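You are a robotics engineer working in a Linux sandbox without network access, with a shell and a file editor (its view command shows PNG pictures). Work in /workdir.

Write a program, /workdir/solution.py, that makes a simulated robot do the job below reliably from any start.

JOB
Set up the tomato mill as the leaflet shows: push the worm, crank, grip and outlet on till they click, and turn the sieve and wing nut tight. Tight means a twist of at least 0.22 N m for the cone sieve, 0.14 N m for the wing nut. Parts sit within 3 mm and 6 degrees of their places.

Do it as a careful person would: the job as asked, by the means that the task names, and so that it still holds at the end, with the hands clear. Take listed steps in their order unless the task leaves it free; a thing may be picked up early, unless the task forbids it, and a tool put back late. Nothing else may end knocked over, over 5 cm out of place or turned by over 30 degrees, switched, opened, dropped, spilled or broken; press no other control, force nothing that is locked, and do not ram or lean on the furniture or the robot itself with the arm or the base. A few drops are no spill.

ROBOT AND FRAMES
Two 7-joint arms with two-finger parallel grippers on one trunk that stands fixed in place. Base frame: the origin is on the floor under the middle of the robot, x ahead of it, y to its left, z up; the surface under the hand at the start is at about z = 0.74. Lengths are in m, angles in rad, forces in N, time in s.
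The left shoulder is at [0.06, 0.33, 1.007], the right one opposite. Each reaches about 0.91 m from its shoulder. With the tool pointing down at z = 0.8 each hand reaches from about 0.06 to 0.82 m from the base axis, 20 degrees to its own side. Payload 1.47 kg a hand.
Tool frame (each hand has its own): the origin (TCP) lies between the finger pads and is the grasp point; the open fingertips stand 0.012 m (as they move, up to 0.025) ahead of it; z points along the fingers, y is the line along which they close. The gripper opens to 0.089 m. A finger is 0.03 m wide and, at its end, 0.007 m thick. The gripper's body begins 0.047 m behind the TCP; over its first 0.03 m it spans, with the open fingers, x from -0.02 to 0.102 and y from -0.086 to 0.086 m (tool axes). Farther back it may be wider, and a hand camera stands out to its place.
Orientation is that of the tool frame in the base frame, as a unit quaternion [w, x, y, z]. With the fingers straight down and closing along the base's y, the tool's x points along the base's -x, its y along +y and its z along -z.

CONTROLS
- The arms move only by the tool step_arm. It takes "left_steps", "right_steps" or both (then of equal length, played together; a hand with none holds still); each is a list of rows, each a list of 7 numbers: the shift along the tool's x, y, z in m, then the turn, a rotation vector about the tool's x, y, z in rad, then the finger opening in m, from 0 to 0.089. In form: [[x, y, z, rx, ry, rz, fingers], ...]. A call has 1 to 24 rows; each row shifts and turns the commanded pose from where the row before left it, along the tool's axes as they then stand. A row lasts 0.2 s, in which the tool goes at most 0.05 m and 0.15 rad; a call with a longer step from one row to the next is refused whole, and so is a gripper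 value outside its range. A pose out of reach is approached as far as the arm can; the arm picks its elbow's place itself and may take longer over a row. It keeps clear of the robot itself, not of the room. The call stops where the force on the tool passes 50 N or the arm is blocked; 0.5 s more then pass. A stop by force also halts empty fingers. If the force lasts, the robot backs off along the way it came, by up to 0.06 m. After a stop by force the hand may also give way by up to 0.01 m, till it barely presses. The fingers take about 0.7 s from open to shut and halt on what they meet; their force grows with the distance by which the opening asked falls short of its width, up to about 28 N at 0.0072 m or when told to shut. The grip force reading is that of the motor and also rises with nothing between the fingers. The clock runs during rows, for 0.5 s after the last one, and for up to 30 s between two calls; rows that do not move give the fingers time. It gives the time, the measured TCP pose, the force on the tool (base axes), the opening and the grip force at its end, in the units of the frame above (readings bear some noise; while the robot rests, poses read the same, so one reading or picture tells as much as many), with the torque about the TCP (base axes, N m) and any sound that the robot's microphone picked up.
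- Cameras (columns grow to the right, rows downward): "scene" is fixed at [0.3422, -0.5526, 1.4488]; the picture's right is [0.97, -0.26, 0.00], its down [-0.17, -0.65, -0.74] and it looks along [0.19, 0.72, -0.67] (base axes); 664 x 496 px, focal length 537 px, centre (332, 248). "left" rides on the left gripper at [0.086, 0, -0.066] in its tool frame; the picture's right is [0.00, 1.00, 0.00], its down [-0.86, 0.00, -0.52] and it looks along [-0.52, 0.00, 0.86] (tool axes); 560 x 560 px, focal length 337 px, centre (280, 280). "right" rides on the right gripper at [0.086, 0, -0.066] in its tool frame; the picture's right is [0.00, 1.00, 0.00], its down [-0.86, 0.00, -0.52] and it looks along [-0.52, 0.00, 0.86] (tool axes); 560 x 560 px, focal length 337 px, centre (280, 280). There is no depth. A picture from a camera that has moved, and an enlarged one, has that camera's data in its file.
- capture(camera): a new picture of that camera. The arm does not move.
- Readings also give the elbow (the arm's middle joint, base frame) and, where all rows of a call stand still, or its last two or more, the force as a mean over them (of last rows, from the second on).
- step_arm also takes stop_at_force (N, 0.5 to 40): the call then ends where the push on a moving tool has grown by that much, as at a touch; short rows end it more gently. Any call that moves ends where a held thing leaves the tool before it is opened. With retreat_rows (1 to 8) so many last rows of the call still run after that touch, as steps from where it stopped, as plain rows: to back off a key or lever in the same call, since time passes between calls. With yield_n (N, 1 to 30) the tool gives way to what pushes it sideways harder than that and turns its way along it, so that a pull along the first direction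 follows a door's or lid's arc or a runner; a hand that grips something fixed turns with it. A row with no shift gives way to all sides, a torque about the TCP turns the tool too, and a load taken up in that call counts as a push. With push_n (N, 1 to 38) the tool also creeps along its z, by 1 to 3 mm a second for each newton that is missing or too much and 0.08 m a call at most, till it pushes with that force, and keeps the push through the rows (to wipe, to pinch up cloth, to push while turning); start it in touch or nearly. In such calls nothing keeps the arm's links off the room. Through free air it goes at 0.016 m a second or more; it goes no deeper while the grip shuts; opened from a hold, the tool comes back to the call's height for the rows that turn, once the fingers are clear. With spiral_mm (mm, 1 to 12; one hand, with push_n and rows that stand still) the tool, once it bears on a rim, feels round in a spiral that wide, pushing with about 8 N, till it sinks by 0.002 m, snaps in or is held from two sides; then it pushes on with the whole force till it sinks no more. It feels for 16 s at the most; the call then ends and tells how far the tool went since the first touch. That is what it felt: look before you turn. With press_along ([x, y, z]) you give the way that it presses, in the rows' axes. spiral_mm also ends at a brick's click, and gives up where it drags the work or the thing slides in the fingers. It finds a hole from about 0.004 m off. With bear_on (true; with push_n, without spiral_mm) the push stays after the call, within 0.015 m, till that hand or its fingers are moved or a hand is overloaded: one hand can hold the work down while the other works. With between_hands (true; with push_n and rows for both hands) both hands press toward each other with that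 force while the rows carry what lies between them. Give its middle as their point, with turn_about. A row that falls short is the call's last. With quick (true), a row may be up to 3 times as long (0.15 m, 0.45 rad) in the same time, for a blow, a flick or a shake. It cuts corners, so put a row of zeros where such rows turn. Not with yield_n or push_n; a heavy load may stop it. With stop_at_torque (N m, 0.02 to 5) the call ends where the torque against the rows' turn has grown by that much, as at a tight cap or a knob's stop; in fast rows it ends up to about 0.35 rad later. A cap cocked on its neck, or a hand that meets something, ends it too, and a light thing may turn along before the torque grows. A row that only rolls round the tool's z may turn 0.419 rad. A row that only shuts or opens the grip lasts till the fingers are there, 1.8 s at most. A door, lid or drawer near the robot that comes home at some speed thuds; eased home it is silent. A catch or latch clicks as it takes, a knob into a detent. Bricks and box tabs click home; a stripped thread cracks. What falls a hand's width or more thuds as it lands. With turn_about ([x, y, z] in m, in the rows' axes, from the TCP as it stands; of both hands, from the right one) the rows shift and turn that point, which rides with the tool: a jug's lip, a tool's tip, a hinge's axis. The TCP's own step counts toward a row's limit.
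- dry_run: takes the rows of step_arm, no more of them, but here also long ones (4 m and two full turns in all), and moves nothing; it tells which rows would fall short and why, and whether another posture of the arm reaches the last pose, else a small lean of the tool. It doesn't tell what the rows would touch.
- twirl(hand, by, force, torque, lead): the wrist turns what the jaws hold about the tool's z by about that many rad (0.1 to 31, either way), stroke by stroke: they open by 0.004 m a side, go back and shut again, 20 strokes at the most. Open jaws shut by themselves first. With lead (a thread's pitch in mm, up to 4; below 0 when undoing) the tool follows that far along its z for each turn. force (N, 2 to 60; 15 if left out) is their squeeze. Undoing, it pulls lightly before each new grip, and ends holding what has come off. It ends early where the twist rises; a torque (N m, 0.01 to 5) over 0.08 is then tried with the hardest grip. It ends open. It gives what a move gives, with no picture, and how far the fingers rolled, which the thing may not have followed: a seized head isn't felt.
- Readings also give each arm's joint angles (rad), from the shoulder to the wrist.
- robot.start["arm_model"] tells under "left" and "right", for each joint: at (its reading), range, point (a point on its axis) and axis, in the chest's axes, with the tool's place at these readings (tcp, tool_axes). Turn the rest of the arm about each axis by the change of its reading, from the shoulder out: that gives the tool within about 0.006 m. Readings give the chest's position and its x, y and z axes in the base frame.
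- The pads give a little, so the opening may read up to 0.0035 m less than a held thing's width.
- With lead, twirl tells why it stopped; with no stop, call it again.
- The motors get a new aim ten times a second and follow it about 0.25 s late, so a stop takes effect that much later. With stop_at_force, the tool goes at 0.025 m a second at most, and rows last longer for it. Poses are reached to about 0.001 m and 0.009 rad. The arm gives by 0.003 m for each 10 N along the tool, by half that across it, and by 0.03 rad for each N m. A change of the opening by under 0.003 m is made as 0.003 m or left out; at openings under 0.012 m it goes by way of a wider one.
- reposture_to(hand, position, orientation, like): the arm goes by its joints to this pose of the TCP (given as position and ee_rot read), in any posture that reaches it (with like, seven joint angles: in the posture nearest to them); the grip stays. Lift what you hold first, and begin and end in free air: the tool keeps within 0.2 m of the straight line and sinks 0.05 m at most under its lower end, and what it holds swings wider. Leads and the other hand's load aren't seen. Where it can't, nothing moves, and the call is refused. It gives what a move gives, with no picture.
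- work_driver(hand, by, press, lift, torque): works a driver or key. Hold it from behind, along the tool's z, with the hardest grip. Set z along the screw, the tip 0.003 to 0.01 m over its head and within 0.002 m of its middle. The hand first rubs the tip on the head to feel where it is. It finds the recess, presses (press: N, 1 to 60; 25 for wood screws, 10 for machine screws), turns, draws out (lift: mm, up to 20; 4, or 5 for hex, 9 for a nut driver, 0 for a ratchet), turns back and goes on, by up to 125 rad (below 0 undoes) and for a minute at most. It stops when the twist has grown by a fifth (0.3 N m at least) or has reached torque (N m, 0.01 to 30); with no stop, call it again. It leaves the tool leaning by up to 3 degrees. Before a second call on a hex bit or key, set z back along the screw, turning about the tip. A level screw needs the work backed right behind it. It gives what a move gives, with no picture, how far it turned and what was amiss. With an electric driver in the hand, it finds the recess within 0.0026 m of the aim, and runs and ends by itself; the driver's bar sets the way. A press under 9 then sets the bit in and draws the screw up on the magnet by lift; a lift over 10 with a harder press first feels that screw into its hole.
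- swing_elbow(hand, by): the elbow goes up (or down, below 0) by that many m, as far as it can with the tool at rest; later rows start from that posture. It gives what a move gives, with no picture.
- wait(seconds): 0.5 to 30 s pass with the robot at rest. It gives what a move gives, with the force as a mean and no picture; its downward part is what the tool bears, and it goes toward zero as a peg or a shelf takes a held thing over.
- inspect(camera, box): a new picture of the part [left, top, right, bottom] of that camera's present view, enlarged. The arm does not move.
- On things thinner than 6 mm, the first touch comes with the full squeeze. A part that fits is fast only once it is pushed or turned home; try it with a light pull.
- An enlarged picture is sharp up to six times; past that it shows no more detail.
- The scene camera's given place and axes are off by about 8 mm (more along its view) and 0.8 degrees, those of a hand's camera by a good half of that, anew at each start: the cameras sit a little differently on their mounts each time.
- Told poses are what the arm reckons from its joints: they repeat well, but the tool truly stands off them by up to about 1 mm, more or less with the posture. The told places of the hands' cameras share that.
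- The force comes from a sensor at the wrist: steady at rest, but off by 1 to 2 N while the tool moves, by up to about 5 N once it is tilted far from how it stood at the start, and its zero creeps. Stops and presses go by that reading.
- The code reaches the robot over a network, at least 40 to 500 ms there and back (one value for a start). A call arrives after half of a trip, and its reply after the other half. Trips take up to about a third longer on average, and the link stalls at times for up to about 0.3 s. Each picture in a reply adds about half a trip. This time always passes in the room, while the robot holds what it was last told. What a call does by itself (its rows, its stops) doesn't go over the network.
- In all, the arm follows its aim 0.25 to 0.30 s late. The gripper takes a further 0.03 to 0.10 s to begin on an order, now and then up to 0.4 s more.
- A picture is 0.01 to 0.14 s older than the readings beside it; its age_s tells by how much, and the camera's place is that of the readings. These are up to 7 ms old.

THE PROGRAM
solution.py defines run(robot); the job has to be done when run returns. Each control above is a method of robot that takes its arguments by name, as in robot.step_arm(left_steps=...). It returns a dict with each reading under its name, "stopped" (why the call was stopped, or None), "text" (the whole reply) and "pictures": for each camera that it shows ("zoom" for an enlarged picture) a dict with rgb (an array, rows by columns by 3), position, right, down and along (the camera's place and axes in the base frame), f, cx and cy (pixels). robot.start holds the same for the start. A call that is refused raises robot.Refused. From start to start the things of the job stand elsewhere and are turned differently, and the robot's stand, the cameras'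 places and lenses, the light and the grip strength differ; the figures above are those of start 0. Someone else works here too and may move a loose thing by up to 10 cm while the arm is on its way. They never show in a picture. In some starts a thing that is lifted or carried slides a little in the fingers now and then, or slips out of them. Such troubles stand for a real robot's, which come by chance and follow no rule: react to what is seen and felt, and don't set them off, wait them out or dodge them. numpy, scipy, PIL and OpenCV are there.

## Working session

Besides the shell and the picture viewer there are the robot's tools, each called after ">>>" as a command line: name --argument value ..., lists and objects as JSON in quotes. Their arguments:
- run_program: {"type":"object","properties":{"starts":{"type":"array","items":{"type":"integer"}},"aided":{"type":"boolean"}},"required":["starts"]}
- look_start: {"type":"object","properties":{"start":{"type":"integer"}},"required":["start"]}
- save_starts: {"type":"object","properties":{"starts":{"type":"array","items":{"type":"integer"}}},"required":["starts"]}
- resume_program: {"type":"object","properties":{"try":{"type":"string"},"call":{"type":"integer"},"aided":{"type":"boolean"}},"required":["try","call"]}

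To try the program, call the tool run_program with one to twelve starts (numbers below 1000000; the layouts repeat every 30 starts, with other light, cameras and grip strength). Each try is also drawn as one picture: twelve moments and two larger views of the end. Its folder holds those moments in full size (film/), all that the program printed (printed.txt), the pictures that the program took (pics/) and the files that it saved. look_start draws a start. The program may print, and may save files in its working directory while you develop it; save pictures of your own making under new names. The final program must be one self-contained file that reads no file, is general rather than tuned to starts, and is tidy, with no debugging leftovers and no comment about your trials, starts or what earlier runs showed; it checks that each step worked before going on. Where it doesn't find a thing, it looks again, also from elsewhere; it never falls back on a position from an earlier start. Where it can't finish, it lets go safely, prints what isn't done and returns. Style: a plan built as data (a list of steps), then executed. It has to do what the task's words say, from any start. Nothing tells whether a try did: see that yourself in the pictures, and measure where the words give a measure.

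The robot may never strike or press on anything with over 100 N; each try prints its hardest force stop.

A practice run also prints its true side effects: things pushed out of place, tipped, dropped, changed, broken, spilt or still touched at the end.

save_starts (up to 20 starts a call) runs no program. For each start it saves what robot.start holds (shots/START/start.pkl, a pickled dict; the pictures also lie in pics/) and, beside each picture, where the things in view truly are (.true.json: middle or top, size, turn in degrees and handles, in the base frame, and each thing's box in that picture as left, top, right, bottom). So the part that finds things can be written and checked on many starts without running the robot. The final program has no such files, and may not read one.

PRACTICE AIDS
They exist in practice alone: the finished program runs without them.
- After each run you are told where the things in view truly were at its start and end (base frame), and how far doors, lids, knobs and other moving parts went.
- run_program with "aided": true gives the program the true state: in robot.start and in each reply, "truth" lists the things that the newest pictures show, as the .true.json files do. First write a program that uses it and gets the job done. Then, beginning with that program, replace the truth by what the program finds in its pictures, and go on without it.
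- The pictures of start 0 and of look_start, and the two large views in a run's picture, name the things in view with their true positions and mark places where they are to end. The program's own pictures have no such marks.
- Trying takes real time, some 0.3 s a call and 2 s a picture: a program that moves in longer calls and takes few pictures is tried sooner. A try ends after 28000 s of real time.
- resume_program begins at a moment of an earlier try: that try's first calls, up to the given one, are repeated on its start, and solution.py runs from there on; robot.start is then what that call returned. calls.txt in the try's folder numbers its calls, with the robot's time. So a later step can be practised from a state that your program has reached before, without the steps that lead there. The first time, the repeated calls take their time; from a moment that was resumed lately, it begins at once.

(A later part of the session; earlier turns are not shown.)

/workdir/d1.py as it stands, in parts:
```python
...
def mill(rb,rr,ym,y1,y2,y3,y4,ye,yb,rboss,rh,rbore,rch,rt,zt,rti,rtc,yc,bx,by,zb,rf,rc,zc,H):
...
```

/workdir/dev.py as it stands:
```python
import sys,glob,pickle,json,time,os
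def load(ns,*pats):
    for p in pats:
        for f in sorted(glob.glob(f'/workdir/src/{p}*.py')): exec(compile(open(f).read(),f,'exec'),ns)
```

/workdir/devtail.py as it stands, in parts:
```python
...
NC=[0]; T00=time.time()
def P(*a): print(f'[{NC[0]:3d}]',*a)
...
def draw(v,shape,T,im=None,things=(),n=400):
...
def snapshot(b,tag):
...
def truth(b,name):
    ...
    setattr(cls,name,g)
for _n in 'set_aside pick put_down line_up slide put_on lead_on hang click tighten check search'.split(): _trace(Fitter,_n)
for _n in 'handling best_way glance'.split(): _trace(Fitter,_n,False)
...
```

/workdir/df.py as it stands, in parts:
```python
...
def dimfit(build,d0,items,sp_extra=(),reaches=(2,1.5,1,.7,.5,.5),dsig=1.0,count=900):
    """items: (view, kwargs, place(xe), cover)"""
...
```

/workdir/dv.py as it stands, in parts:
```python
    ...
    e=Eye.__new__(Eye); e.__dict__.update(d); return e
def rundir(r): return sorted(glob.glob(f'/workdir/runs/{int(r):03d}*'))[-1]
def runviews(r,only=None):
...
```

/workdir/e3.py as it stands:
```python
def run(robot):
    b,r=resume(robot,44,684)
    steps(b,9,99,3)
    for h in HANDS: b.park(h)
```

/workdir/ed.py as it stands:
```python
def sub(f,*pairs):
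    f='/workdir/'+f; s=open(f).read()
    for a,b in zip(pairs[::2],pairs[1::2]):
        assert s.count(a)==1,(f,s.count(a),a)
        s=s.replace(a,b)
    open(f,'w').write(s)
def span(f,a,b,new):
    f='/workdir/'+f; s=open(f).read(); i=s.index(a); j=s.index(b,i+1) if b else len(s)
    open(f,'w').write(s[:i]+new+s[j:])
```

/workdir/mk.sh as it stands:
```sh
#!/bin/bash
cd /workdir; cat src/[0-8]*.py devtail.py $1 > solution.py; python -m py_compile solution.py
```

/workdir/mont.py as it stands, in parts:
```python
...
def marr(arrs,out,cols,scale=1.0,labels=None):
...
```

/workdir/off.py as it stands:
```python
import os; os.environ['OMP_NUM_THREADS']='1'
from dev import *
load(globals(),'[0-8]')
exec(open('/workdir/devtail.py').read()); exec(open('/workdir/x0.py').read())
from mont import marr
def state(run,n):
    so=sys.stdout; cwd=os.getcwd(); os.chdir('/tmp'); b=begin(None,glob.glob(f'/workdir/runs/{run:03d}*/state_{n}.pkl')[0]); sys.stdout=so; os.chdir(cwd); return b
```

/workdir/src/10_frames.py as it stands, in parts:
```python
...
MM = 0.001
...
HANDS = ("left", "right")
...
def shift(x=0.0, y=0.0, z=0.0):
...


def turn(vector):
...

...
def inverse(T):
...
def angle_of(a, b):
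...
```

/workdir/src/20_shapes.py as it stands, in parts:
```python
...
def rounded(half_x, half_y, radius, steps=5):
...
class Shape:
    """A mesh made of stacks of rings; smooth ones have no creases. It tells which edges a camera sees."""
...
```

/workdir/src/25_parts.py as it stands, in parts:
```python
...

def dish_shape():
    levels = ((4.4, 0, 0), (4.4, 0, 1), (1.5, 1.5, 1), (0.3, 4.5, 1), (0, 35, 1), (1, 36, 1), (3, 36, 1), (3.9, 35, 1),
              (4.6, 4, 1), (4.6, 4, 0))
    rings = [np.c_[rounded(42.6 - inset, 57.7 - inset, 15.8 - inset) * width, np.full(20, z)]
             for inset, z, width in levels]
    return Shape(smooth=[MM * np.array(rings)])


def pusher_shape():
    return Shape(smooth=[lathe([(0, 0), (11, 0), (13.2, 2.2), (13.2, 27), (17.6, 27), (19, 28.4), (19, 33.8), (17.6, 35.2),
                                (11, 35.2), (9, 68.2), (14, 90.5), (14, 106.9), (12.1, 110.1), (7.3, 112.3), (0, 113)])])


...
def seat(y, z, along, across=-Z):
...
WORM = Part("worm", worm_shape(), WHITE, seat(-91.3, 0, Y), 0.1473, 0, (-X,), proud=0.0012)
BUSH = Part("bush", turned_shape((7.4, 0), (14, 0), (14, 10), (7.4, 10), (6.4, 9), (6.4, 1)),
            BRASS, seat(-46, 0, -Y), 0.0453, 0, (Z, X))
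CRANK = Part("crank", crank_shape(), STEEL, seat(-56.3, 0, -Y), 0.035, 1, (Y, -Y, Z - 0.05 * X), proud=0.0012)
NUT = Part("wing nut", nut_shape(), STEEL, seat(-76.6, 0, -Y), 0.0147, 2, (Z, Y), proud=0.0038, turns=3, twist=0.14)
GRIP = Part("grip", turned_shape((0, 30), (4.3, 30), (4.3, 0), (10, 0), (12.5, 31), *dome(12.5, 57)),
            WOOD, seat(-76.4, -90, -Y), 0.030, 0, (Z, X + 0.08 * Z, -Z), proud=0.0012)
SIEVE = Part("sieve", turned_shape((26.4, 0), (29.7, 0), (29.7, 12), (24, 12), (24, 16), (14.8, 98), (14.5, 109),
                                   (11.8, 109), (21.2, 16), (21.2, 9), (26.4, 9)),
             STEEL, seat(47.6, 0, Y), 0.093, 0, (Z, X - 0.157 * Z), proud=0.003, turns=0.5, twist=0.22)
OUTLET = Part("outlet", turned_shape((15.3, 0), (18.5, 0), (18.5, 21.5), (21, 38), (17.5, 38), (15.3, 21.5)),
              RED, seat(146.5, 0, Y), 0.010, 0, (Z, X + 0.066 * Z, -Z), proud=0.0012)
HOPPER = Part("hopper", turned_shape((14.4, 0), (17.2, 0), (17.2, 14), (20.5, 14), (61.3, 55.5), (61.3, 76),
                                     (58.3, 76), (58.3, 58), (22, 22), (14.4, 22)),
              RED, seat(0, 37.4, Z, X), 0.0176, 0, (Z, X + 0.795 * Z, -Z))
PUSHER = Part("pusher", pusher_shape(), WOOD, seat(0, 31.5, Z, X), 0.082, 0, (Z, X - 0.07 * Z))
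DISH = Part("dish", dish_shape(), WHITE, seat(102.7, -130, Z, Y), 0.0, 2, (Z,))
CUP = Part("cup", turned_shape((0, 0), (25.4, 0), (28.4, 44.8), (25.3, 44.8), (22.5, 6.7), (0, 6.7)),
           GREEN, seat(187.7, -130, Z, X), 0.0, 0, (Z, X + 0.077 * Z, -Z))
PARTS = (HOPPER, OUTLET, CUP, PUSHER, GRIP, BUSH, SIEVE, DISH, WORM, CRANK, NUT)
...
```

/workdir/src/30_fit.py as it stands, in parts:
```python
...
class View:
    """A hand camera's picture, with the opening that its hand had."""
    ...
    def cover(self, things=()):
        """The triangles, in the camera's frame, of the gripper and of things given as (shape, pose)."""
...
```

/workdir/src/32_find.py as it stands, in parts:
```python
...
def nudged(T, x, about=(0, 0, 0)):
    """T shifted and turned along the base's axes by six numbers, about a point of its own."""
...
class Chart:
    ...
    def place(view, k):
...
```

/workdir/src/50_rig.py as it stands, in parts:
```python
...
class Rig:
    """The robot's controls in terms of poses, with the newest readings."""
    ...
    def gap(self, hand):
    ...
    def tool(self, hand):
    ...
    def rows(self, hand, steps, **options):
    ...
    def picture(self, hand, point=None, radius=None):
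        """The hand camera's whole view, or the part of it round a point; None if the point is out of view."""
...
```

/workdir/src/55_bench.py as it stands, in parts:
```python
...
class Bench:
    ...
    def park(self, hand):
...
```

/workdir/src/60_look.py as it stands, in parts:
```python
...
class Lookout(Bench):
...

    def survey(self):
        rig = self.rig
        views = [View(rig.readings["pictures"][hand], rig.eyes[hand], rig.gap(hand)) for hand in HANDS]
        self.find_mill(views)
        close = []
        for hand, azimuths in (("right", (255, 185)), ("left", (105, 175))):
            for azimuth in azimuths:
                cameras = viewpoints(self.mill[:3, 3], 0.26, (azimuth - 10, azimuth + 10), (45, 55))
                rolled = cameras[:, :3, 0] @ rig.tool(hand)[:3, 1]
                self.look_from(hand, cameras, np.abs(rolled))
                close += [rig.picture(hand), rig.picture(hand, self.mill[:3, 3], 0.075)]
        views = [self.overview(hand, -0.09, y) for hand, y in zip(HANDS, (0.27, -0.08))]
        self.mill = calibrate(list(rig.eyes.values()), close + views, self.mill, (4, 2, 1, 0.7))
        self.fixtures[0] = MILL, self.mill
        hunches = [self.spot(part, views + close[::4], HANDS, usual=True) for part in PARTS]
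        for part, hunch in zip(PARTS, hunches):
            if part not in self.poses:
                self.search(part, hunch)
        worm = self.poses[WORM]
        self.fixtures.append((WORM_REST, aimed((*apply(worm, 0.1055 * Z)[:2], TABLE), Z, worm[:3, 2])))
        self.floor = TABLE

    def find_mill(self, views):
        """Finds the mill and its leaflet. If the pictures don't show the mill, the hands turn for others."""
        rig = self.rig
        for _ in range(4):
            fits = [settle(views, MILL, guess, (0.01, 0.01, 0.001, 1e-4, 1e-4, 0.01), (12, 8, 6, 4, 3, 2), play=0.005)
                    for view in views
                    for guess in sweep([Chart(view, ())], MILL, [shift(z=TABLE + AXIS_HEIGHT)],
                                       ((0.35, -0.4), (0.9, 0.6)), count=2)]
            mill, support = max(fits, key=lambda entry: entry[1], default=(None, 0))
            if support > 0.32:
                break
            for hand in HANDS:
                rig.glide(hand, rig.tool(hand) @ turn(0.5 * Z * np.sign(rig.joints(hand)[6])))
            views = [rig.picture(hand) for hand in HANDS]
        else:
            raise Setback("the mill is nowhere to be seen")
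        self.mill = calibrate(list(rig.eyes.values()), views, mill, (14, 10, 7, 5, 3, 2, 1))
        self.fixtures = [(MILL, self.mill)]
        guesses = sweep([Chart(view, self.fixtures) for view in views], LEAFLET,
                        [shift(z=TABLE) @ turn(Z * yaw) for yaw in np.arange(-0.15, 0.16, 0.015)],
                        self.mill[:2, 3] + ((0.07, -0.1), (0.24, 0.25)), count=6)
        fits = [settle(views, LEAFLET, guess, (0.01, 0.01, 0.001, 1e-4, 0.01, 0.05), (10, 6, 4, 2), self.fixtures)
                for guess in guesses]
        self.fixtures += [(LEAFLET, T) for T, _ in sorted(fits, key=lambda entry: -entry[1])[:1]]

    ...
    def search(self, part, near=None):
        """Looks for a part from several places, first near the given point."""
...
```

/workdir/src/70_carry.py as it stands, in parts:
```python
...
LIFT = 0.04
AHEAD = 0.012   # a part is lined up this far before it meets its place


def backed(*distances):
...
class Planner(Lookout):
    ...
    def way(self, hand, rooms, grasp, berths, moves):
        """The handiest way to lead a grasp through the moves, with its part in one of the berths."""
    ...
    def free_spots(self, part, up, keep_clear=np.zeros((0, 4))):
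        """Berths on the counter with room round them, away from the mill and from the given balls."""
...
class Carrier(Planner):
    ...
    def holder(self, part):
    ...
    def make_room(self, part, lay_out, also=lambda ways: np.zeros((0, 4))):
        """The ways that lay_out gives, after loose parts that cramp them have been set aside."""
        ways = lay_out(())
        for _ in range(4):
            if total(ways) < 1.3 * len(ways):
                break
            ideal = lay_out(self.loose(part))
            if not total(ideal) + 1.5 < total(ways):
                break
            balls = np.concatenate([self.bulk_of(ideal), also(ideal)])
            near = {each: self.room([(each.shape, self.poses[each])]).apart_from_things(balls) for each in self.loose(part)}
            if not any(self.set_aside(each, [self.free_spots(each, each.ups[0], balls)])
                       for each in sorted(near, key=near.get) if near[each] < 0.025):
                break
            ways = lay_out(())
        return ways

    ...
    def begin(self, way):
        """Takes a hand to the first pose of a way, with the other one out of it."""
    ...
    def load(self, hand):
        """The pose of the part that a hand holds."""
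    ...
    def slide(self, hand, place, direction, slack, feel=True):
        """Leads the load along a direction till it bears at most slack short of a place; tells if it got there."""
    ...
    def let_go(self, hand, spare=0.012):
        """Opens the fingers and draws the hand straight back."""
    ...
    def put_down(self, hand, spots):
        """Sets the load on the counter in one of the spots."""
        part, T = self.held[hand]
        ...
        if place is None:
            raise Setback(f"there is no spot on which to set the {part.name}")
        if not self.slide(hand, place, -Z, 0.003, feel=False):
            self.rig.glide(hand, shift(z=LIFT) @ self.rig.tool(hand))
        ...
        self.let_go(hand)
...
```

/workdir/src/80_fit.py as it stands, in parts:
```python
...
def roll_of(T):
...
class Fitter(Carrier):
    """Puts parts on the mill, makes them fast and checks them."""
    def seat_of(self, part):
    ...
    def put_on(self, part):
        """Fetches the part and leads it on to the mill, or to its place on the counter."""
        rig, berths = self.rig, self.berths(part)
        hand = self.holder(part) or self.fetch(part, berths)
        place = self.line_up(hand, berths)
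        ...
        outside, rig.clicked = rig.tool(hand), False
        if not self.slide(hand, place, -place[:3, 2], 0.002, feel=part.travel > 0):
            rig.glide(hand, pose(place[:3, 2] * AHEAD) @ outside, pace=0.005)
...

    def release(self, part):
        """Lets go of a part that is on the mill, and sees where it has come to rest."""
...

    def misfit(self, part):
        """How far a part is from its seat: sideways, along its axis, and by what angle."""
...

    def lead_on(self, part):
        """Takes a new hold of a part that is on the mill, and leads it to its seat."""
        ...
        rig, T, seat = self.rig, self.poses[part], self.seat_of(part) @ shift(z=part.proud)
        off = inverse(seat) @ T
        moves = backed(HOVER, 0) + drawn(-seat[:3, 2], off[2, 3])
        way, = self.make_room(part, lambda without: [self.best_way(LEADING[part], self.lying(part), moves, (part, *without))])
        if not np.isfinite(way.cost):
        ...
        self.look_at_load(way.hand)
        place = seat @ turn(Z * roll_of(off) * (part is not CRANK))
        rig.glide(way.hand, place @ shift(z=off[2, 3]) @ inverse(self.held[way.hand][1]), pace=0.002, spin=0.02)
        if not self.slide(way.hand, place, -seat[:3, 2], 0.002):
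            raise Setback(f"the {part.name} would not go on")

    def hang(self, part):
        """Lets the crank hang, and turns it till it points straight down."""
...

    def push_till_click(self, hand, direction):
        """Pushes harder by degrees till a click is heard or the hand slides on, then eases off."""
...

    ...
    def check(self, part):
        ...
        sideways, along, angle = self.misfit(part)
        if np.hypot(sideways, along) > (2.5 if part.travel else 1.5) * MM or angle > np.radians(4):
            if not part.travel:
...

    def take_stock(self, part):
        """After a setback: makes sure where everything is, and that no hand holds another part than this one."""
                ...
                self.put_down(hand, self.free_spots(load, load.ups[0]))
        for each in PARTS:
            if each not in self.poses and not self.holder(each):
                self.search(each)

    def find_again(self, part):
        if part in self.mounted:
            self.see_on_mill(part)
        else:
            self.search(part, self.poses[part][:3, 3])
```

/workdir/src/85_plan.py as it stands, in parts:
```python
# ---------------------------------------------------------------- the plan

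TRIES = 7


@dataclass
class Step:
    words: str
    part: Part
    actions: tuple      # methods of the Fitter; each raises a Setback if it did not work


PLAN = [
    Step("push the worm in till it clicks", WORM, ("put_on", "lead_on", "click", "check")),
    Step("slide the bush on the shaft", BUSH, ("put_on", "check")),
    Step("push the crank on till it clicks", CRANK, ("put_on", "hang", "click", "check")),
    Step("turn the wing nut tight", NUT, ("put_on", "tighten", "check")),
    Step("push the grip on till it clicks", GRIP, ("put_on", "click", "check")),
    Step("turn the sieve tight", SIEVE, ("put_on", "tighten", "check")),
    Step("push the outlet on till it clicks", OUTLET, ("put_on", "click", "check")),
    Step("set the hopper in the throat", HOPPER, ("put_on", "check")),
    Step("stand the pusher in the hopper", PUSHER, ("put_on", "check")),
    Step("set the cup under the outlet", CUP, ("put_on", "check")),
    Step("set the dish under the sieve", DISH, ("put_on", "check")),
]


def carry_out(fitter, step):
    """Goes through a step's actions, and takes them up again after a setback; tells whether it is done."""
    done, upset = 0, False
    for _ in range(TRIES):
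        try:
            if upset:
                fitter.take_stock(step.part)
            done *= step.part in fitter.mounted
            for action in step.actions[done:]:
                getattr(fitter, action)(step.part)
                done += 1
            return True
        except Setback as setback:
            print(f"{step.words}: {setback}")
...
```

View /workdir/v/m1.png

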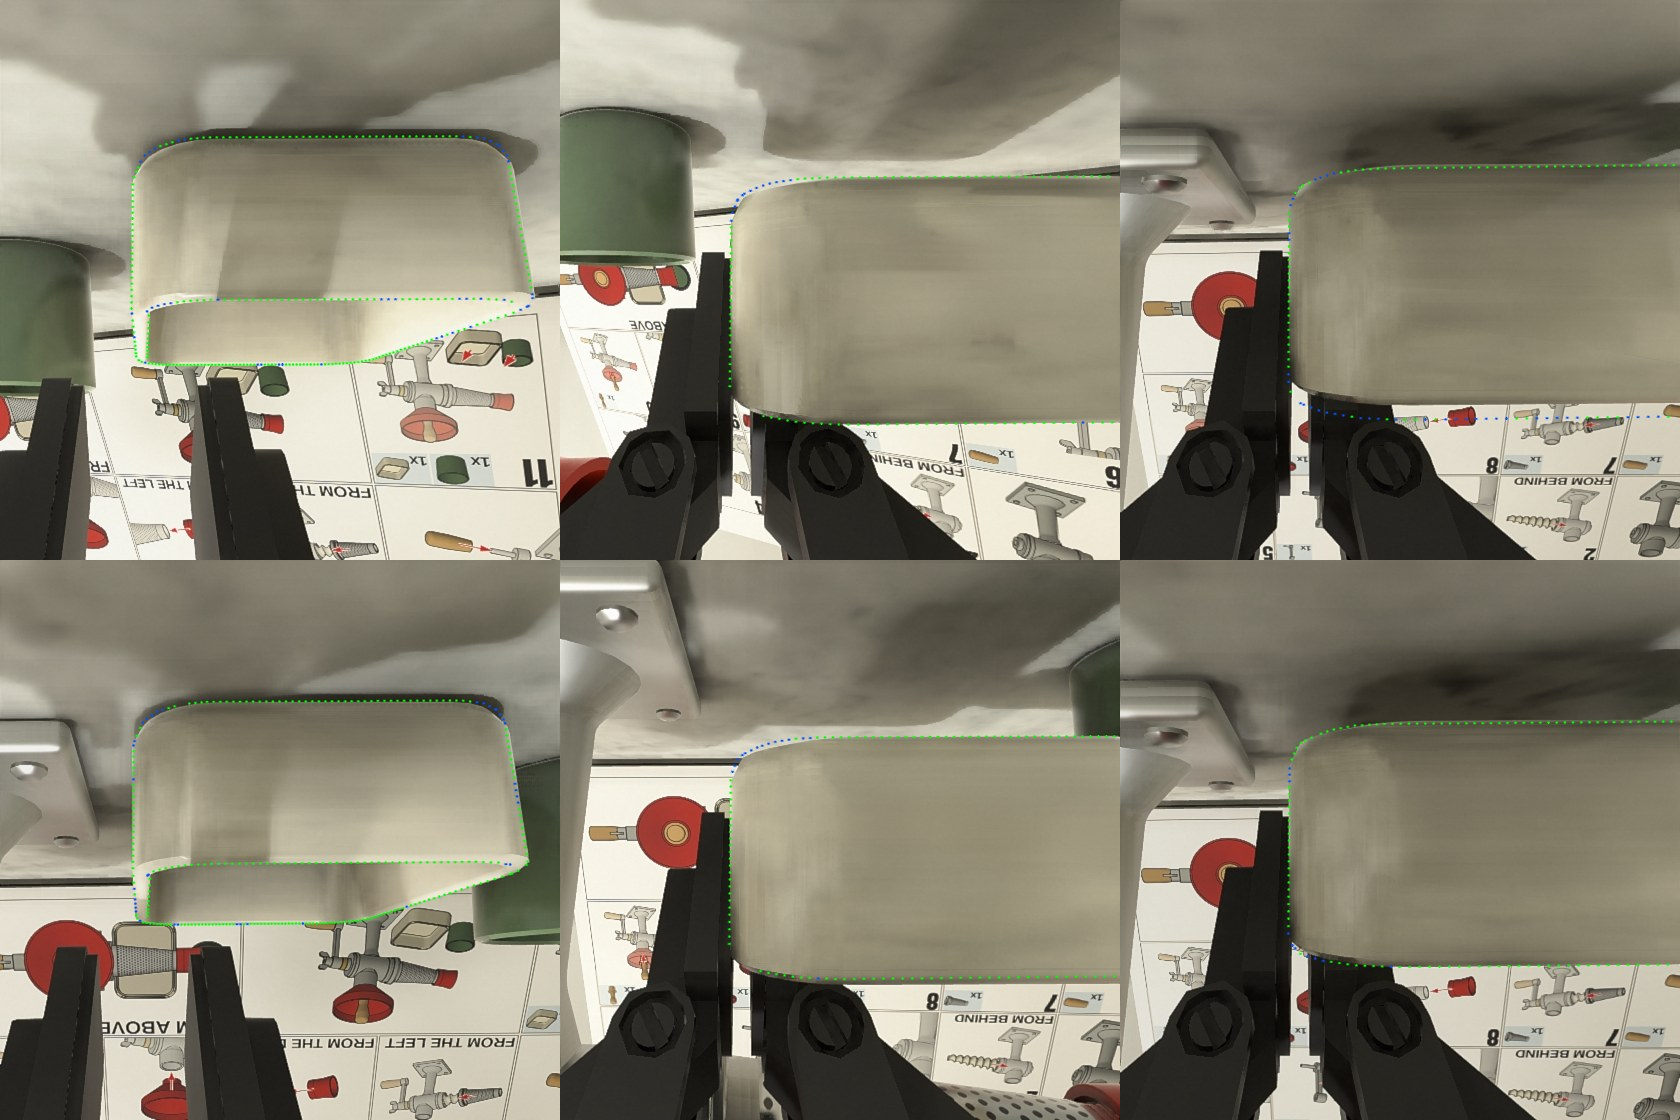

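```bash
cd /workdir && cat > t14.py <<'E'
from df import *
import pickle
V=runviews(45); V.update(runviews(46))
S=pickle.load(open('runs/040_start0/state_608.pkl','rb')); M=S['mill']
def dish(hx,hy,r,i0,i1,z1,i2,z2,i3,z3,zt,t,rb,ct):
    levels = ((i0, 0, 0,rb), (i0, 0, 1,rb), (i1, z1, 1,rb),(i2,z2,1,rb),(i3,z3,1,rb), (0, zt, 1,0),(ct,36,1,0),(t-ct,36,1,0), (t, zt, 1,0), (4.6, 4, 1,0), (4.6, 4, 0,0))
    return Shape(smooth=[MM * np.array([np.c_[rounded(hx - inset, hy - inset, r - inset*(1-k)) * width, np.full(20, z)] for inset, z, width,k in levels])])
D=S['poses']['dish']; E=M@DISH.seat
Ts={617:D,620:D,623:D,737:D,754:shift(.002,0,0)@E,758:shift(.002,0,0)@E,764:shift(.001,.001,.039)@E,743:shift(z=.04)@D}
it=[(V[n],dict(z3=9),(lambda v,T,k:lambda x:inverse(v.camera)@nudged(T,x[6*k:6*k+6]))(V[n],T,k),V[n].cover()) for k,(n,T) in enumerate(Ts.items())]
d,x=dimfit(dish,dict(hx=42.6,hy=57.7,r=15.8,i0=5,i1=2,z1=1.5,i2=.6,z2=4.5,i3=.2,zt=35,t=3.9,rb=0,ct=1),it,np.r_[np.tile((.001,.001,.0002,1e-4,1e-4,.02),6),np.tile((.0005,.0005,.0005,.005,.005,.01),2)]); print(x.reshape(-1,6)*1000)
ims=[draw(V[n],dish(z3=9,**d),nudged(T,x[6*k:6*k+6]),V[n].rgb.copy()) for k,(n,T) in enumerate(Ts.items())]
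marr(ims,'v/m1.png',4,0.8); print(D[:3,3])
E
python t14.py
```

```text
dish {'hx': 42.8, 'hy': 57.93, 'r': 15.96, 'i0': 5.38, 'i1': 1.8, 'z1': 1.46, 'i2': -0.01, 'z2': 5.56, 'i3': -0.11, 'zt': 34.63, 't': 4.11, 'rb': 1.01, 'ct': 1.4}
[[  0.65  -0.3    0.23  -0.    -0.    -0.22]
 [  0.11  -0.41  -0.19   0.01   0.     0.55]
 [  0.16   0.01  -0.04  -0.     0.     0.43]
 [  0.64  -0.4    0.44  -0.    -0.    -1.91]
 [  0.05  -1.07   0.31  -0.    -0.01 -10.46]
 [  0.1   -0.68   0.21  -0.    -0.02 -11.21]
 [  0.39  -0.79   0.83  -7.58   4.34   3.4 ]
 [ -0.     0.33   0.29  -4.84   3.98   6.24]]
[0.66 0.3  0.74]
```

View /workdir/v/m1.png

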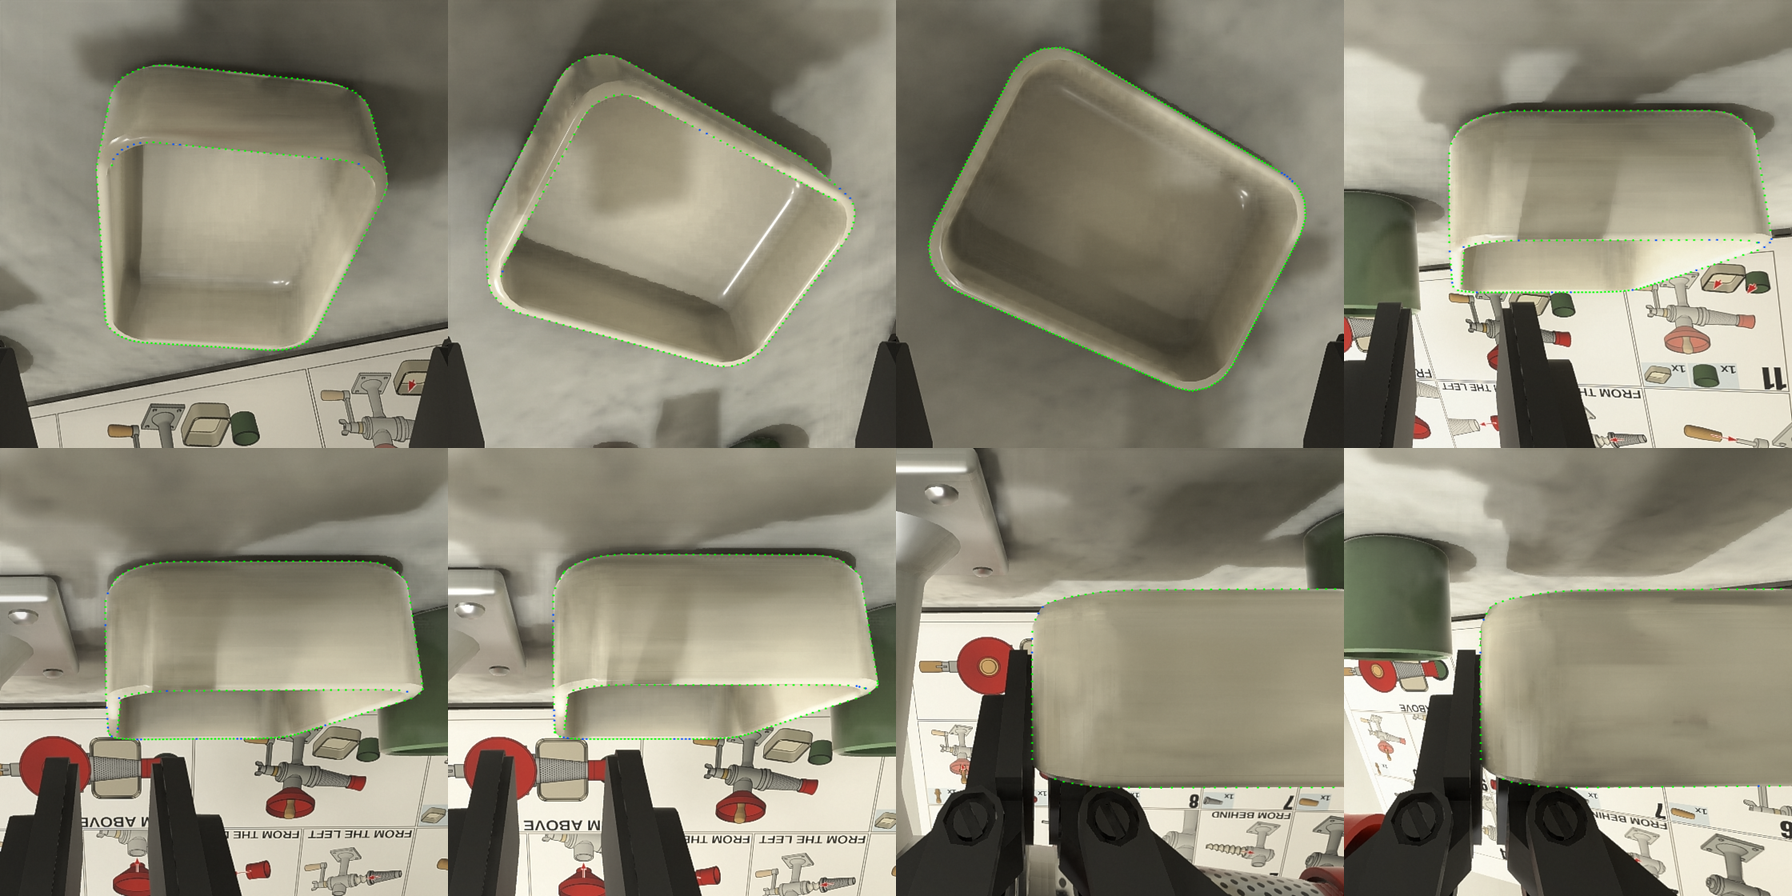

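```bash
cd /workdir && python - <<'E'
from ed import *
span('src/25_parts.py','def dish_shape','def pusher_shape','''def dish_shape():
    levels = ((5.4, 0, 16), (1.8, 1.5, 16), (0, 5.6, 16), (0, 34.6, 16), (1.4, 36, 14.6), (2.7, 36, 13.3),
              (4.1, 34.6, 11.9), (4.6, 4, 11.4))
    rings = [np.c_[rounded(42.8 - inset, 57.9 - inset, corner), np.full(20, z)] for inset, z, corner in levels]
    return Shape(smooth=[MM * np.array([rings[0] * Z, *rings, rings[-1] * Z])])


''')
sub('src/70_carry.py','''AHEAD = 0.012   # a part is lined up this far before it meets its place
''','''AHEAD = 0.012   # a part is lined up this far before it meets its place
SAG = 0.007     # a part that sags in the fingers may touch the counter this much too soon
''','self.slide(hand, place, -Z, 0.003, feel=False)','self.slide(hand, place, -Z, SAG, feel=False)')
sub('src/80_fit.py','''        rig, berths = self.rig, self.berths(part)
''','''        if part in self.mounted:
            return
        rig, berths = self.rig, self.berths(part)
''','-place[:3, 2], 0.002, feel=part.travel > 0','-place[:3, 2], 0.002 if part.travel else SAG, feel=part.travel > 0',
'''        place = seat @ turn(Z * roll_of(off) * (part is not CRANK))
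''','''        place = seat @ turn(Z * (roll_of(off) - self.misturn(part)))
''','''        if not self.slide(way.hand, place, -seat[:3, 2], 0.002):''','''        if part.travel and not self.slide(way.hand, place, -seat[:3, 2], 0.002):''')
span('src/80_fit.py','    def misfit','    def lead_on','''    def misturn(self, part):
        """How far a part is turned about its axis from how it should be, where that matters."""
        roll = roll_of(inverse(self.seat_of(part)) @ self.poses[part])
        return np.angle(np.exp(1j * roll * part.sides)) / part.sides if part in (CRANK, DISH) else 0.0

    def misfit(self, part):
        """How far a part is from its seat: sideways, along its axis, and by what angle."""
        off = inverse(self.seat_of(part)) @ self.poses[part]
        return np.hypot(*off[:2, 3]), off[2, 3], max(abs(self.misturn(part)), angle_of(off[:3, 2], Z))

''')
span('src/80_fit.py','    def hang','    def push_till','''    def true_up(self, part):
        """Lets go of the part, and sets it right till it is turned as it should be and stands where it should."""
        self.release(part)
        for _ in range(3):
            if abs(self.misturn(part)) < np.radians(1.5) and (part.travel or self.misfit(part)[0] < 1.3 * MM):
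                break
            self.lead_on(part)
            self.release(part)

''')
sub('src/80_fit.py','(2.5 if part.travel else 1.5) * MM','(2.5 if part.travel else 2) * MM')
open('src/80_fit.py','a').write('')
sub('src/80_fit.py','''        for each in PARTS:
            if each not in self.poses and not self.holder(each):
                self.search(each)
''','''        for each in PARTS:
            if each not in self.poses and not self.holder(each):
                self.search(each)

    def withdraw(self):
        """Lets go of everything, on the mill or on the counter, and takes both hands clear."""
        for hand in sorted(HANDS, key=lambda hand: self.rig.tool(hand)[2, 3]):
            if hand in self.held:
                part = self.held[hand][0]
                if part in self.mounted or self.rig.gap(hand) < 1.2 * MM:
                    self.let_go(hand)
                else:
                    self.put_down(hand, self.free_spots(part, part.ups[0]))
            self.park(hand)
''')
sub('src/60_look.py','''    def survey(self):
        rig = self.rig
        views = [View(rig.readings["pictures"][hand], rig.eyes[hand], rig.gap(hand)) for hand in HANDS]
        self.find_mill(views)
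        close = []
''','''    def survey(self):
        """Measures the mill from close by, which also sets the cameras right, and finds all the parts."""
        rig, close = self.rig, []
''','''    def find_mill(self, views):''','''    def find_mill(self):''','''        for _ in range(4):
            fits = [''','''        for _ in range(4):
            views = [rig.picture(hand) for hand in HANDS]
            fits = [''','''            views = [rig.picture(hand) for hand in HANDS]
        else:''','''        else:''')
open('src/85_plan.py','w').write('''# ---------------------------------------------------------------- the plan

TRIES = 7


@dataclass
class Step:
    words: str
    actions: tuple      # methods of the Fitter; each raises a Setback if it did not work
    part: Part = None


PLAN = [
    Step("find the mill and its parts", ("find_mill", "survey")),
    Step("push the worm in till it clicks", ("put_on", "lead_on", "click", "check"), WORM),
    Step("slide the bush on the shaft", ("put_on", "check"), BUSH),
    Step("push the crank on till it clicks", ("put_on", "true_up", "click", "check"), CRANK),
    Step("turn the wing nut tight", ("put_on", "tighten", "check"), NUT),
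    Step("push the grip on till it clicks", ("put_on", "click", "check"), GRIP),
    Step("turn the sieve tight", ("put_on", "tighten", "check"), SIEVE),
    Step("push the outlet on till it clicks", ("put_on", "click", "check"), OUTLET),
    Step("set the hopper in the throat", ("put_on", "check"), HOPPER),
    Step("stand the pusher in the hopper", ("put_on", "check"), PUSHER),
    Step("set the cup under the outlet", ("put_on", "true_up", "check"), CUP),
    Step("set the dish under the sieve", ("put_on", "true_up", "check"), DISH),
    Step("see that the cup is still in its place", ("put_on", "check"), CUP),
]
LAST = Step("take the hands clear", ("withdraw",))


def carry_out(fitter, step):
    """Goes through a step's actions, and takes them up again after a setback; tells whether it is done."""
    done, arguments = 0, [step.part] if step.part else []
    for attempt in range(TRIES):
        try:
            if attempt and step.part:
                fitter.take_stock(step.part)
                done *= step.part in fitter.mounted
            for action in step.actions[done:]:
                getattr(fitter, action)(*arguments)
                done += 1
            return True
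        except Setback as setback:
            print(f"{step.words}: {setback}")
    return False


''')
open('src/90_run.py','w').write('''def run(robot):
    fitter = Fitter(Rig(robot))
    undone = list(itertools.dropwhile(lambda step: carry_out(fitter, step), PLAN))
    if fitter.mill is not None and not carry_out(fitter, LAST):
        undone.append(LAST)
    print("Not done: " + "; ".join(step.words for step in undone) if undone else "The tomato mill is set up.")
''')
sub('devtail.py',"lead_on hang click","lead_on true_up click")
E
cat > full.py <<'E'
def run(robot):
    b=begin(robot)
    steps(b,0,99,5)
    carry_out(b,LAST)
E
cat > x0.py <<'E'
def resume(robot,run,n,call=None):
    import glob
    b=begin(robot,glob.glob(f'/workdir/runs/{run:03d}*/state_{n}.pkl')[0])
    if call: NC[0]=call
    b.rig.readings.update(robot.start)
    return b,b.rig
def tr(b,hand,name):
    b.rig.picture(hand); truth(b,name)
def mv(b,hand,d,n=1,still=0,**o):
    r=b.rig; P('mv',np.array(d)); return r.rows(hand,[np.r_[r.tool(hand)[:3,:3].T@np.array(d)*MM/n,0,0,0]]*n+[np.zeros(6)]*still,**o)
_ts=Fitter.take_stock
def _ts2(self,part):
    snapshot(self,'setback'); _ts(self,part)
Fitter.take_stock=_ts2
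def steps(b,first,last=99,tries=1):
    global TRIES; TRIES=tries
    if isinstance(first,Part): first=[s.part for s in PLAN].index(first)
    if isinstance(last,Part): last=[s.part for s in PLAN].index(last)
    for st in PLAN[first:last+1]:
        P('=====',st.words)
        try: ok=carry_out(b,st)
        except Exception: traceback.print_exc(file=sys.stdout); ok=False
        if b.mill is not None: ORG[:]=b.mill[:3,3]
        snapshot(b,(st.part.name if st.part else 'survey')+(' done' if ok else ' FAILED'))
        if not ok: break
E
cat > ov <<'E'
#!/bin/bash
# overview of runs: ./ov 047 048
for p in "$@"; do d=$(ls -d /workdir/runs/$p* | tail -1); echo "## $d"; grep -vE "^ +[0-9]+ t=|^\[ *[0-9]+\] (>|<|load|TRUTH|close_look|on mill|twist|=====|mv)" $d/log.txt | sed -e 's/SNAPSHOT //' | cut -c1-170; done
E
chmod +x ov; ./mk.sh "x0.py full.py"
```

```text
(no output)
```

>>> run_program --starts '[1,2,3]' --aided true

```text
start 1: the program ran to its end; ended at 228 s after 80 calls; force stops 0; side effects: none; picture: runs/047_start1/film.png
truly, at the start (base frame, m): brass bush middle [0.59, 0.159, 0.745], turned -16.0 degrees; red hopper middle [0.447, 0.643, 0.778], turned 162.0 degrees; beech pusher middle [0.48, 0.334, 0.796], turned 136.0 degrees; sauce dish middle [0.671, 0.673, 0.758], turned 100.0 degrees; skin cup middle [0.458, 0.255, 0.763], turned 5.0 degrees; white worm middle [0.397, 0.427, 0.766], turned 87.0 degrees; cone sieve middle [0.639, 0.543, 0.794], turned 164.0 degrees; skin outlet middle [0.72, 0.403, 0.759], turned 152.0 degrees; mill crank middle [0.494, 0.12, 0.752], turned 34.0 degrees; wing nut middle [0.345, 0.188, 0.753], turned 12.0 degrees; crank grip middle [0.718, 0.319, 0.768], turned 68.0 degrees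; oak stave middle [0.495, 0.001, 0.801], turned -180.0 degrees; oak stave middle [0.495, -0.051, 0.801], turned -180.0 degrees; oak stave middle [0.535, 0.001, 0.801], turned -180.0 degrees; oak stave middle [0.535, -0.051, 0.801], turned -180.0 degrees; worm rest middle [0.397, 0.417, 0.751], turned -93.0 degrees
truly, at the end (base frame, m): brass bush middle [0.59, 0.159, 0.745], turned -16.0 degrees; red hopper middle [0.447, 0.643, 0.778], turned 162.0 degrees; beech pusher middle [0.48, 0.334, 0.796], turned 136.0 degrees; sauce dish middle [0.671, 0.673, 0.758], turned 100.0 degrees; skin cup middle [0.458, 0.255, 0.763], turned 5.0 degrees; white worm middle [0.6, 0.351, 0.868], turned 175.0 degrees; cone sieve middle [0.639, 0.543, 0.794], turned 164.0 degrees; skin outlet middle [0.72, 0.403, 0.759], turned 152.0 degrees; mill crank middle [0.494, 0.12, 0.752], turned 34.0 degrees; wing nut middle [0.345, 0.188, 0.753], turned 12.0 degrees; crank grip middle [0.718, 0.319, 0.768], turned 68.0 degrees; oak stave middle [0.495, -0.051, 0.801], turned -180.0 degrees; oak stave middle [0.495, 0.001, 0.801], turned -180.0 degrees; oak stave middle [0.535, -0.051, 0.801], turned -180.0 degrees; worm rest middle [0.397, 0.417, 0.751], turned -93.0 degrees; oak stave middle [0.535, 0.001, 0.801], turned -180.0 degrees

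start 2: the program ran to its end; ended at 250 s after 86 calls; force stops 0; side effects: none; picture: runs/047_start2/film.png
truly, at the start (base frame, m): brass bush middle [0.71, 0.117, 0.745], turned 73.0 degrees; red hopper middle [0.427, 0.629, 0.778], turned -71.0 degrees; beech pusher middle [0.637, 0.107, 0.796], turned -113.0 degrees; sauce dish middle [0.711, 0.556, 0.758], turned -45.0 degrees; skin cup middle [0.543, 0.343, 0.763], turned 157.0 degrees; white worm middle [0.398, 0.385, 0.766], turned 87.0 degrees; cone sieve middle [0.505, 0.458, 0.794], turned -178.0 degrees; skin outlet middle [0.668, 0.374, 0.759], turned -119.0 degrees; mill crank middle [0.527, 0.253, 0.752], turned 6.0 degrees; wing nut middle [0.539, 0.155, 0.753], turned 41.0 degrees; crank grip middle [0.445, 0.115, 0.768], turned 44.0 degrees; worm rest middle [0.397, 0.374, 0.751], turned -93.0 degrees; oak stave middle [0.545, -0.049, 0.801], turned -180.0 degrees; oak stave middle [0.545, -0.101, 0.801], turned -180.0 degrees; oak stave middle [0.585, -0.049, 0.801], turned -180.0 degrees; oak stave middle [0.585, -0.101, 0.801], turned -180.0 degrees
truly, at the end (base frame, m): brass bush middle [0.71, 0.117, 0.745], turned 73.0 degrees; red hopper middle [0.427, 0.629, 0.778], turned -71.0 degrees; beech pusher middle [0.637, 0.107, 0.796], turned -113.0 degrees; sauce dish middle [0.711, 0.556, 0.758], turned -45.0 degrees; skin cup middle [0.543, 0.343, 0.763], turned 157.0 degrees; white worm middle [0.65, 0.296, 0.869], turned 177.0 degrees; cone sieve middle [0.505, 0.458, 0.794], turned -178.0 degrees; skin outlet middle [0.668, 0.374, 0.759], turned -119.0 degrees; mill crank middle [0.527, 0.253, 0.752], turned 6.0 degrees; wing nut middle [0.539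, 0.155, 0.753], turned 41.0 degrees; crank grip middle [0.445, 0.115, 0.768], turned 44.0 degrees; oak stave middle [0.545, -0.101, 0.801], turned -180.0 degrees; oak stave middle [0.545, -0.049, 0.801], turned -180.0 degrees; worm rest middle [0.397, 0.374, 0.751], turned -92.0 degrees; oak stave middle [0.585, -0.101, 0.801], turned -180.0 degrees; oak spacer middle [0.425, -0.17, 0.755], turned 90.0 degrees

start 3: the program ran to its end; ended at 271 s after 111 calls; force stops 0; side effects: none; picture: runs/047_start3/film.png
truly, at the start (base frame, m): brass bush middle [0.436, -0.072, 0.745], turned 92.0 degrees; red hopper middle [0.343, 0.476, 0.778], turned -11.0 degrees; beech pusher middle [0.522, 0.015, 0.796], turned 153.0 degrees; sauce dish middle [0.599, 0.465, 0.758], turned -171.0 degrees; skin cup middle [0.434, 0.276, 0.763], turned 142.0 degrees; white worm middle [0.304, 0.24, 0.766], turned 101.0 degrees; cone sieve middle [0.558, 0.265, 0.794], turned 69.0 degrees; skin outlet middle [0.643, 0.266, 0.759], turned -108.0 degrees; mill crank middle [0.347, 0.07, 0.752], turned -11.0 degrees; wing nut middle [0.614, -0.054, 0.753], turned 153.0 degrees; crank grip middle [0.417, 0.146, 0.768], turned 33.0 degrees; oak stave middle [0.445, -0.149, 0.801], turned -180.0 degrees; oak stave middle [0.485, -0.149, 0.801], turned -180.0 degrees; oak stave middle [0.525, -0.149, 0.801], turned -180.0 degrees; oak stave middle [0.565, -0.149, 0.801], turned -180.0 degrees; oak stave middle [0.445, -0.201, 0.801], turned -180.0 degrees
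truly, at the end (base frame, m): brass bush middle [0.436, -0.072, 0.745], turned 92.0 degrees; red hopper middle [0.343, 0.476, 0.778], turned -11.0 degrees; beech pusher middle [0.522, 0.015, 0.796], turned 153.0 degrees; sauce dish middle [0.599, 0.465, 0.758], turned -171.0 degrees; skin cup middle [0.434, 0.276, 0.763], turned 142.0 degrees; white worm middle [0.55, 0.195, 0.868], turned 176.0 degrees; cone sieve middle [0.32, -0.041, 0.794], turned 173.0 degrees; skin outlet middle [0.643, 0.266, 0.759], turned -108.0 degrees; mill crank middle [0.347, 0.07, 0.752], turned -11.0 degrees; wing nut middle [0.614, -0.054, 0.753], turned 153.0 degrees; crank grip middle [0.417, 0.146, 0.768], turned 33.0 degrees; oak stave middle [0.445, -0.149, 0.801], turned -180.0 degrees; oak stave middle [0.485, -0.201, 0.801], turned -180.0 degrees; oak stave middle [0.485, -0.149, 0.801], turned -180.0 degrees; oak stave middle [0.525, -0.201, 0.801], turned -180.0 degrees; oak stave middle [0.525, -0.149, 0.801], turned -180.0 degrees
```

```bash
cd /workdir; ./ov 047 048 049
```

```text
## /workdir/runs/047_start3
[ 39] survey done real 285s cpu 134s
Traceback (most recent call last):
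  File "solution.py", line 2174, in steps
    try: ok=carry_out(b,st)
            ~~~~~~~~~^^^^^^
  File "solution.py", line 2039, in carry_out
    getattr(fitter, action)(*arguments)
    ~~~~~~~~~~~~~~~~~~~~~~~^^^^^^^^^^^^
  File "solution.py", line 2136, in g
    out=f(self,*a,**k)
  File "solution.py", line 1874, in lead_on
    place = seat @ turn(Z * (roll_of(off) - self.misturn(part)))
                                            ~~~~~~~~~~~~^^^^^^
  File "solution.py", line 1854, in misturn
    roll = roll_of(inverse(self.seat_of(part)) @ self.poses[part])
                                                 ~~~~~~~~~~^^^^^^
KeyError: Part(name='worm', shape=<<run_path>.Shape object at 0x7f2c3cba2d70>, colour=(0.015, 0.04), seat=array([[ 0.  , -1.  ,  0.  ,  0.  ],
       [ 0.  ,  0.  ,  1.  , -0.09],
       [-1.  ,  0.  ,  0.  ,  0.  ],
       [ 0.  ,  0.  ,  0.  ,  1.  ]]), travel=0.1473, sides=0, ups=(array([-1., -0., -0.]),), proud=0.0012, turns=0.0, twist=0.0)
[107] worm FAILED real 459s cpu 161s
## 
## ls: cannot access '/workdir/runs/048*': No such file or directory
grep: /log.txt: No such file or directory
ls: cannot access '/workdir/runs/049*': No such file or directory
grep: /log.txt: No such file or directory
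```

```bash
cd /workdir && python - <<'E'
from ed import *
sub('src/80_fit.py','''        place = seat @ turn(Z * (roll_of(off) - self.misturn(part)))
''','','''        off = inverse(seat) @ T
        moves''','''        off = inverse(seat) @ T
        place = seat @ turn(Z * (roll_of(off) - self.misturn(part)))
        moves''')
sub('x0.py',"glob.glob(f'/workdir/runs/{run:03d}*/state_{n}.pkl')[0]","glob.glob(f'/workdir/runs/{run}*/state_{n}.pkl')[0]")
sub('off.py',"{run:03d}*","{run}*")
sub('dv.py',"f'/workdir/runs/{int(r):03d}*'","f'/workdir/runs/{str(r).zfill(3)}*'")
E
cat > ov <<'E'
#!/bin/bash
# overview of runs: ./ov 047
p=${1:-$(ls /workdir/runs | tail -1 | cut -c1-3)}
for d in /workdir/runs/$p*; do echo "## $(basename $d)"; grep -vE "^ +[0-9]+ t=|^\[ *[0-9]+\] (>|<|load|TRUTH|close_look|on mill|twist|=====|mv|SNAPSHOT setback)|^ *[~^]+$" $d/log.txt | sed -e 's/SNAPSHOT //' -e 's/ done real \([0-9]*\)s cpu \([0-9]*\)s/ \1\/\2;/' | cut -c1-170 | sed -e ':a;/;$/{N;s/;\n/; /;ba}'; done
E
./ov 047 | grep -E "##|survey"; grep -E "close_look|search" runs/047_start[123]/log.txt | sed 's/runs.047_start//; s/.log.txt//' | cut -c1-110 | head -70
```

```text
## 047_start1
[ 39] survey 294/141; Traceback (most recent call last):
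## 047_start2
[ 41] survey 311/148; Traceback (most recent call last):
## 047_start3
[ 39] survey 285/134; Traceback (most recent call last):
1:[ 28] close_look left hopper 0.75 [445.36 644.47 777.63] moved [0.78 0.  ]
1:[ 29] close_look left outlet 0.18 [719.88 403.95 758.84] moved [0.58 0.  ]
1:[ 30] close_look right outlet 0.89 [719.83 404.38 758.78] moved [0.21 0.  ]
1:[ 31] close_look right cup 0.81 [457.17 255.47 761.72] moved [0.84 0.  ]
1:[ 32] close_look left pusher 0.81 [479.95 334.71 796.18] moved [0.65 0.  ]
1:[ 33] close_look left grip 0.43 [718.4  320.01 768.12] moved [0.22 0.  ]
1:[ 34] close_look right bush 0.82 [590.21 159.66 744.63] moved [0.44 0.  ]
1:[ 35] close_look left sieve 0.67 [637.92 544.12 794.63] moved [0.26 0.  ]
1:[ 36] close_look left dish 0.85 [670.7  674.95 757.74] moved [0.62 0.02]
1:[ 37] close_look right worm 0.49 [395.85 428.24 766.05] moved [0.3  0.65]
1:[ 38] close_look right crank 0.56 [494.86 118.81 753.04] moved [1.62 1.37]
1:[ 39] close_look right wing nut 0.65 [344.53 188.16 752.28] moved [0.55 0.53]
1:[ 45] close_look left worm 0.54 [396.63 428.45 766.8 ] moved [1.04 0.3 ]
1:[ 48] close_look right cup 0.76 [457.36 257.24 761.59] moved [1.78 0.  ]
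1:[ 49] close_look right sieve 0.64 [636.57 544.79 794.6 ] moved [1.51 0.  ]
1:[ 50] close_look right dish 0.76 [669.35 676.51 757.59] moved [2.07 0.09]
1:[ 51] close_look right crank 0.69 [493.04 120.1  752.83] moved [2.58 1.71]
1:[ 52] close_look right wing nut 0.65 [344.06 189.06 752.2 ] moved [1.02 0.29]
2:[ 31] close_look left hopper 0.81 [427.57 629.9  777.4 ] moved [0.66 0.  ]
2:[ 32] close_look left outlet 0.87 [669.57 373.22 758.72] moved [1.06 0.  ]
2:[ 33] close_look left cup 0.84 [544.04 341.52 761.53] moved [2.39 0.  ]
2:[ 34] close_look right pusher 0.78 [638.08 107.45 795.93] moved [0.23 0.  ]
2:[ 35] close_look right grip 0.89 [445.11 114.95 768.22] moved [0.56 0.  ]
2:[ 36] close_look right bush 0.88 [711.04 116.94 744.81] moved [0.67 0.  ]
2:[ 37] close_look left sieve 0.71 [506.21 457.77 794.63] moved [0.07 0.  ]
2:[ 38] close_look left dish 0.87 [712.86 555.89 757.41] moved [0.97 0.03]
2:[ 39] close_look right worm 0.48 [397.94 386.34 765.28] moved [1.73 0.23]
2:[ 40] close_look right crank 0.68 [528.41 253.56 751.36] moved [2.07 4.93]
2:[ 41] close_look right wing nut 0.71 [539.5  155.01 752.19] moved [0.21 0.83]
2:[ 47] close_look left worm 0.5 [398.15 386.46 765.39] moved [0.94 0.44]
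2:[ 49] close_look left worm 0.51 [398.18 386.   765.89] moved [1.56 0.42]
2:[ 51] close_look right cup 0.71 [544.66 345.08 761.4 ] moved [3.62 0.  ]
2:[ 52] close_look right dish 0.75 [712.82 557.93 756.99] moved [2.08 0.09]
2:[ 53] close_look right crank 0.67 [528.09 253.72 751.3 ] moved [1.89 1.99]
2:[ 54] close_look right wing nut 0.6 [539.17 154.71 752.15] moved [0.45 0.13]
3:[ 29] close_look left hopper 0.76 [342.45 476.38 777.42] moved [0.61 0.  ]
3:[ 30] close_look left outlet 0.66 [643.73 266.17 758.74] moved [0.58 0.  ]
3:[ 31] close_look left cup 0.85 [433.85 275.33 761.8 ] moved [1.68 0.  ]
3:[ 32] close_look right pusher 0.77 [522.45  15.09 795.93] moved [0.52 0.  ]
3:[ 33] close_look right grip 0.89 [417.62 146.12 768.24] moved [0.46 0.  ]
3:[ 34] close_look right bush 0.72 [436.62 -72.2  744.83] moved [0.47 0.  ]
3:[ 35] close_look left sieve 0.67 [558.56 265.   794.35] moved [0.57 0.  ]
3:[ 36] close_look left dish 0.87 [599.64 466.08 757.16] moved [0.54 0.04]
3:[ 37] close_look right worm 0.51 [303.85 241.01 765.84] moved [1.02 0.39]
3:[ 38] close_look right crank 0.72 [347.01  69.81 751.67] moved [0.85 0.46]
3:[ 39] close_look right wing nut 0.65 [614.45 -54.07 752.2 ] moved [0.3  0.75]
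3:[ 46] close_look left sieve 0.65 [558.69 264.64 794.4 ] moved [0.38 0.  ]
3:[ 48] close_look left bush 0.64 [436.77 -72.11 744.61] moved [0.28 0.  ]
3:[ 50] close_look right hopper 0.77 [343.36 481.24 777.36] moved [4.95 0.  ]
3:[ 51] close_look right cup 0.78 [435.07 280.9  761.71] moved [5.7 0. ]
3:[ 52] close_look right worm 0.49 [304.18 242.46 766.18] moved [1.59 0.61]
3:[ 53] close_look right wing nut 0.63 [614.99 -52.75 752.13] moved [1.43 0.78]
3:[ 69] close_look left sieve 0.59 [319.97 -41.1  794.43] moved [1.09 0.  ]
3:[ 73] close_look left worm 0.49 [304.11 240.19 765.93] moved [1.18 0.52]
3:[ 75] close_look left worm 0.48 [304.97 235.44 765.89] moved [ 5.68 89.28]
3:[ 77] close_look right cup 0.77 [435.13 280.98 761.67] moved [5.8 0. ]
3:[ 78] close_look right dish 0.79 [600.62 470.12 757.31] moved [4.16 0.13]
3:[ 79] close_look right wing nut 0.64 [614.97 -52.75 752.13] moved [1.42 0.73]
```

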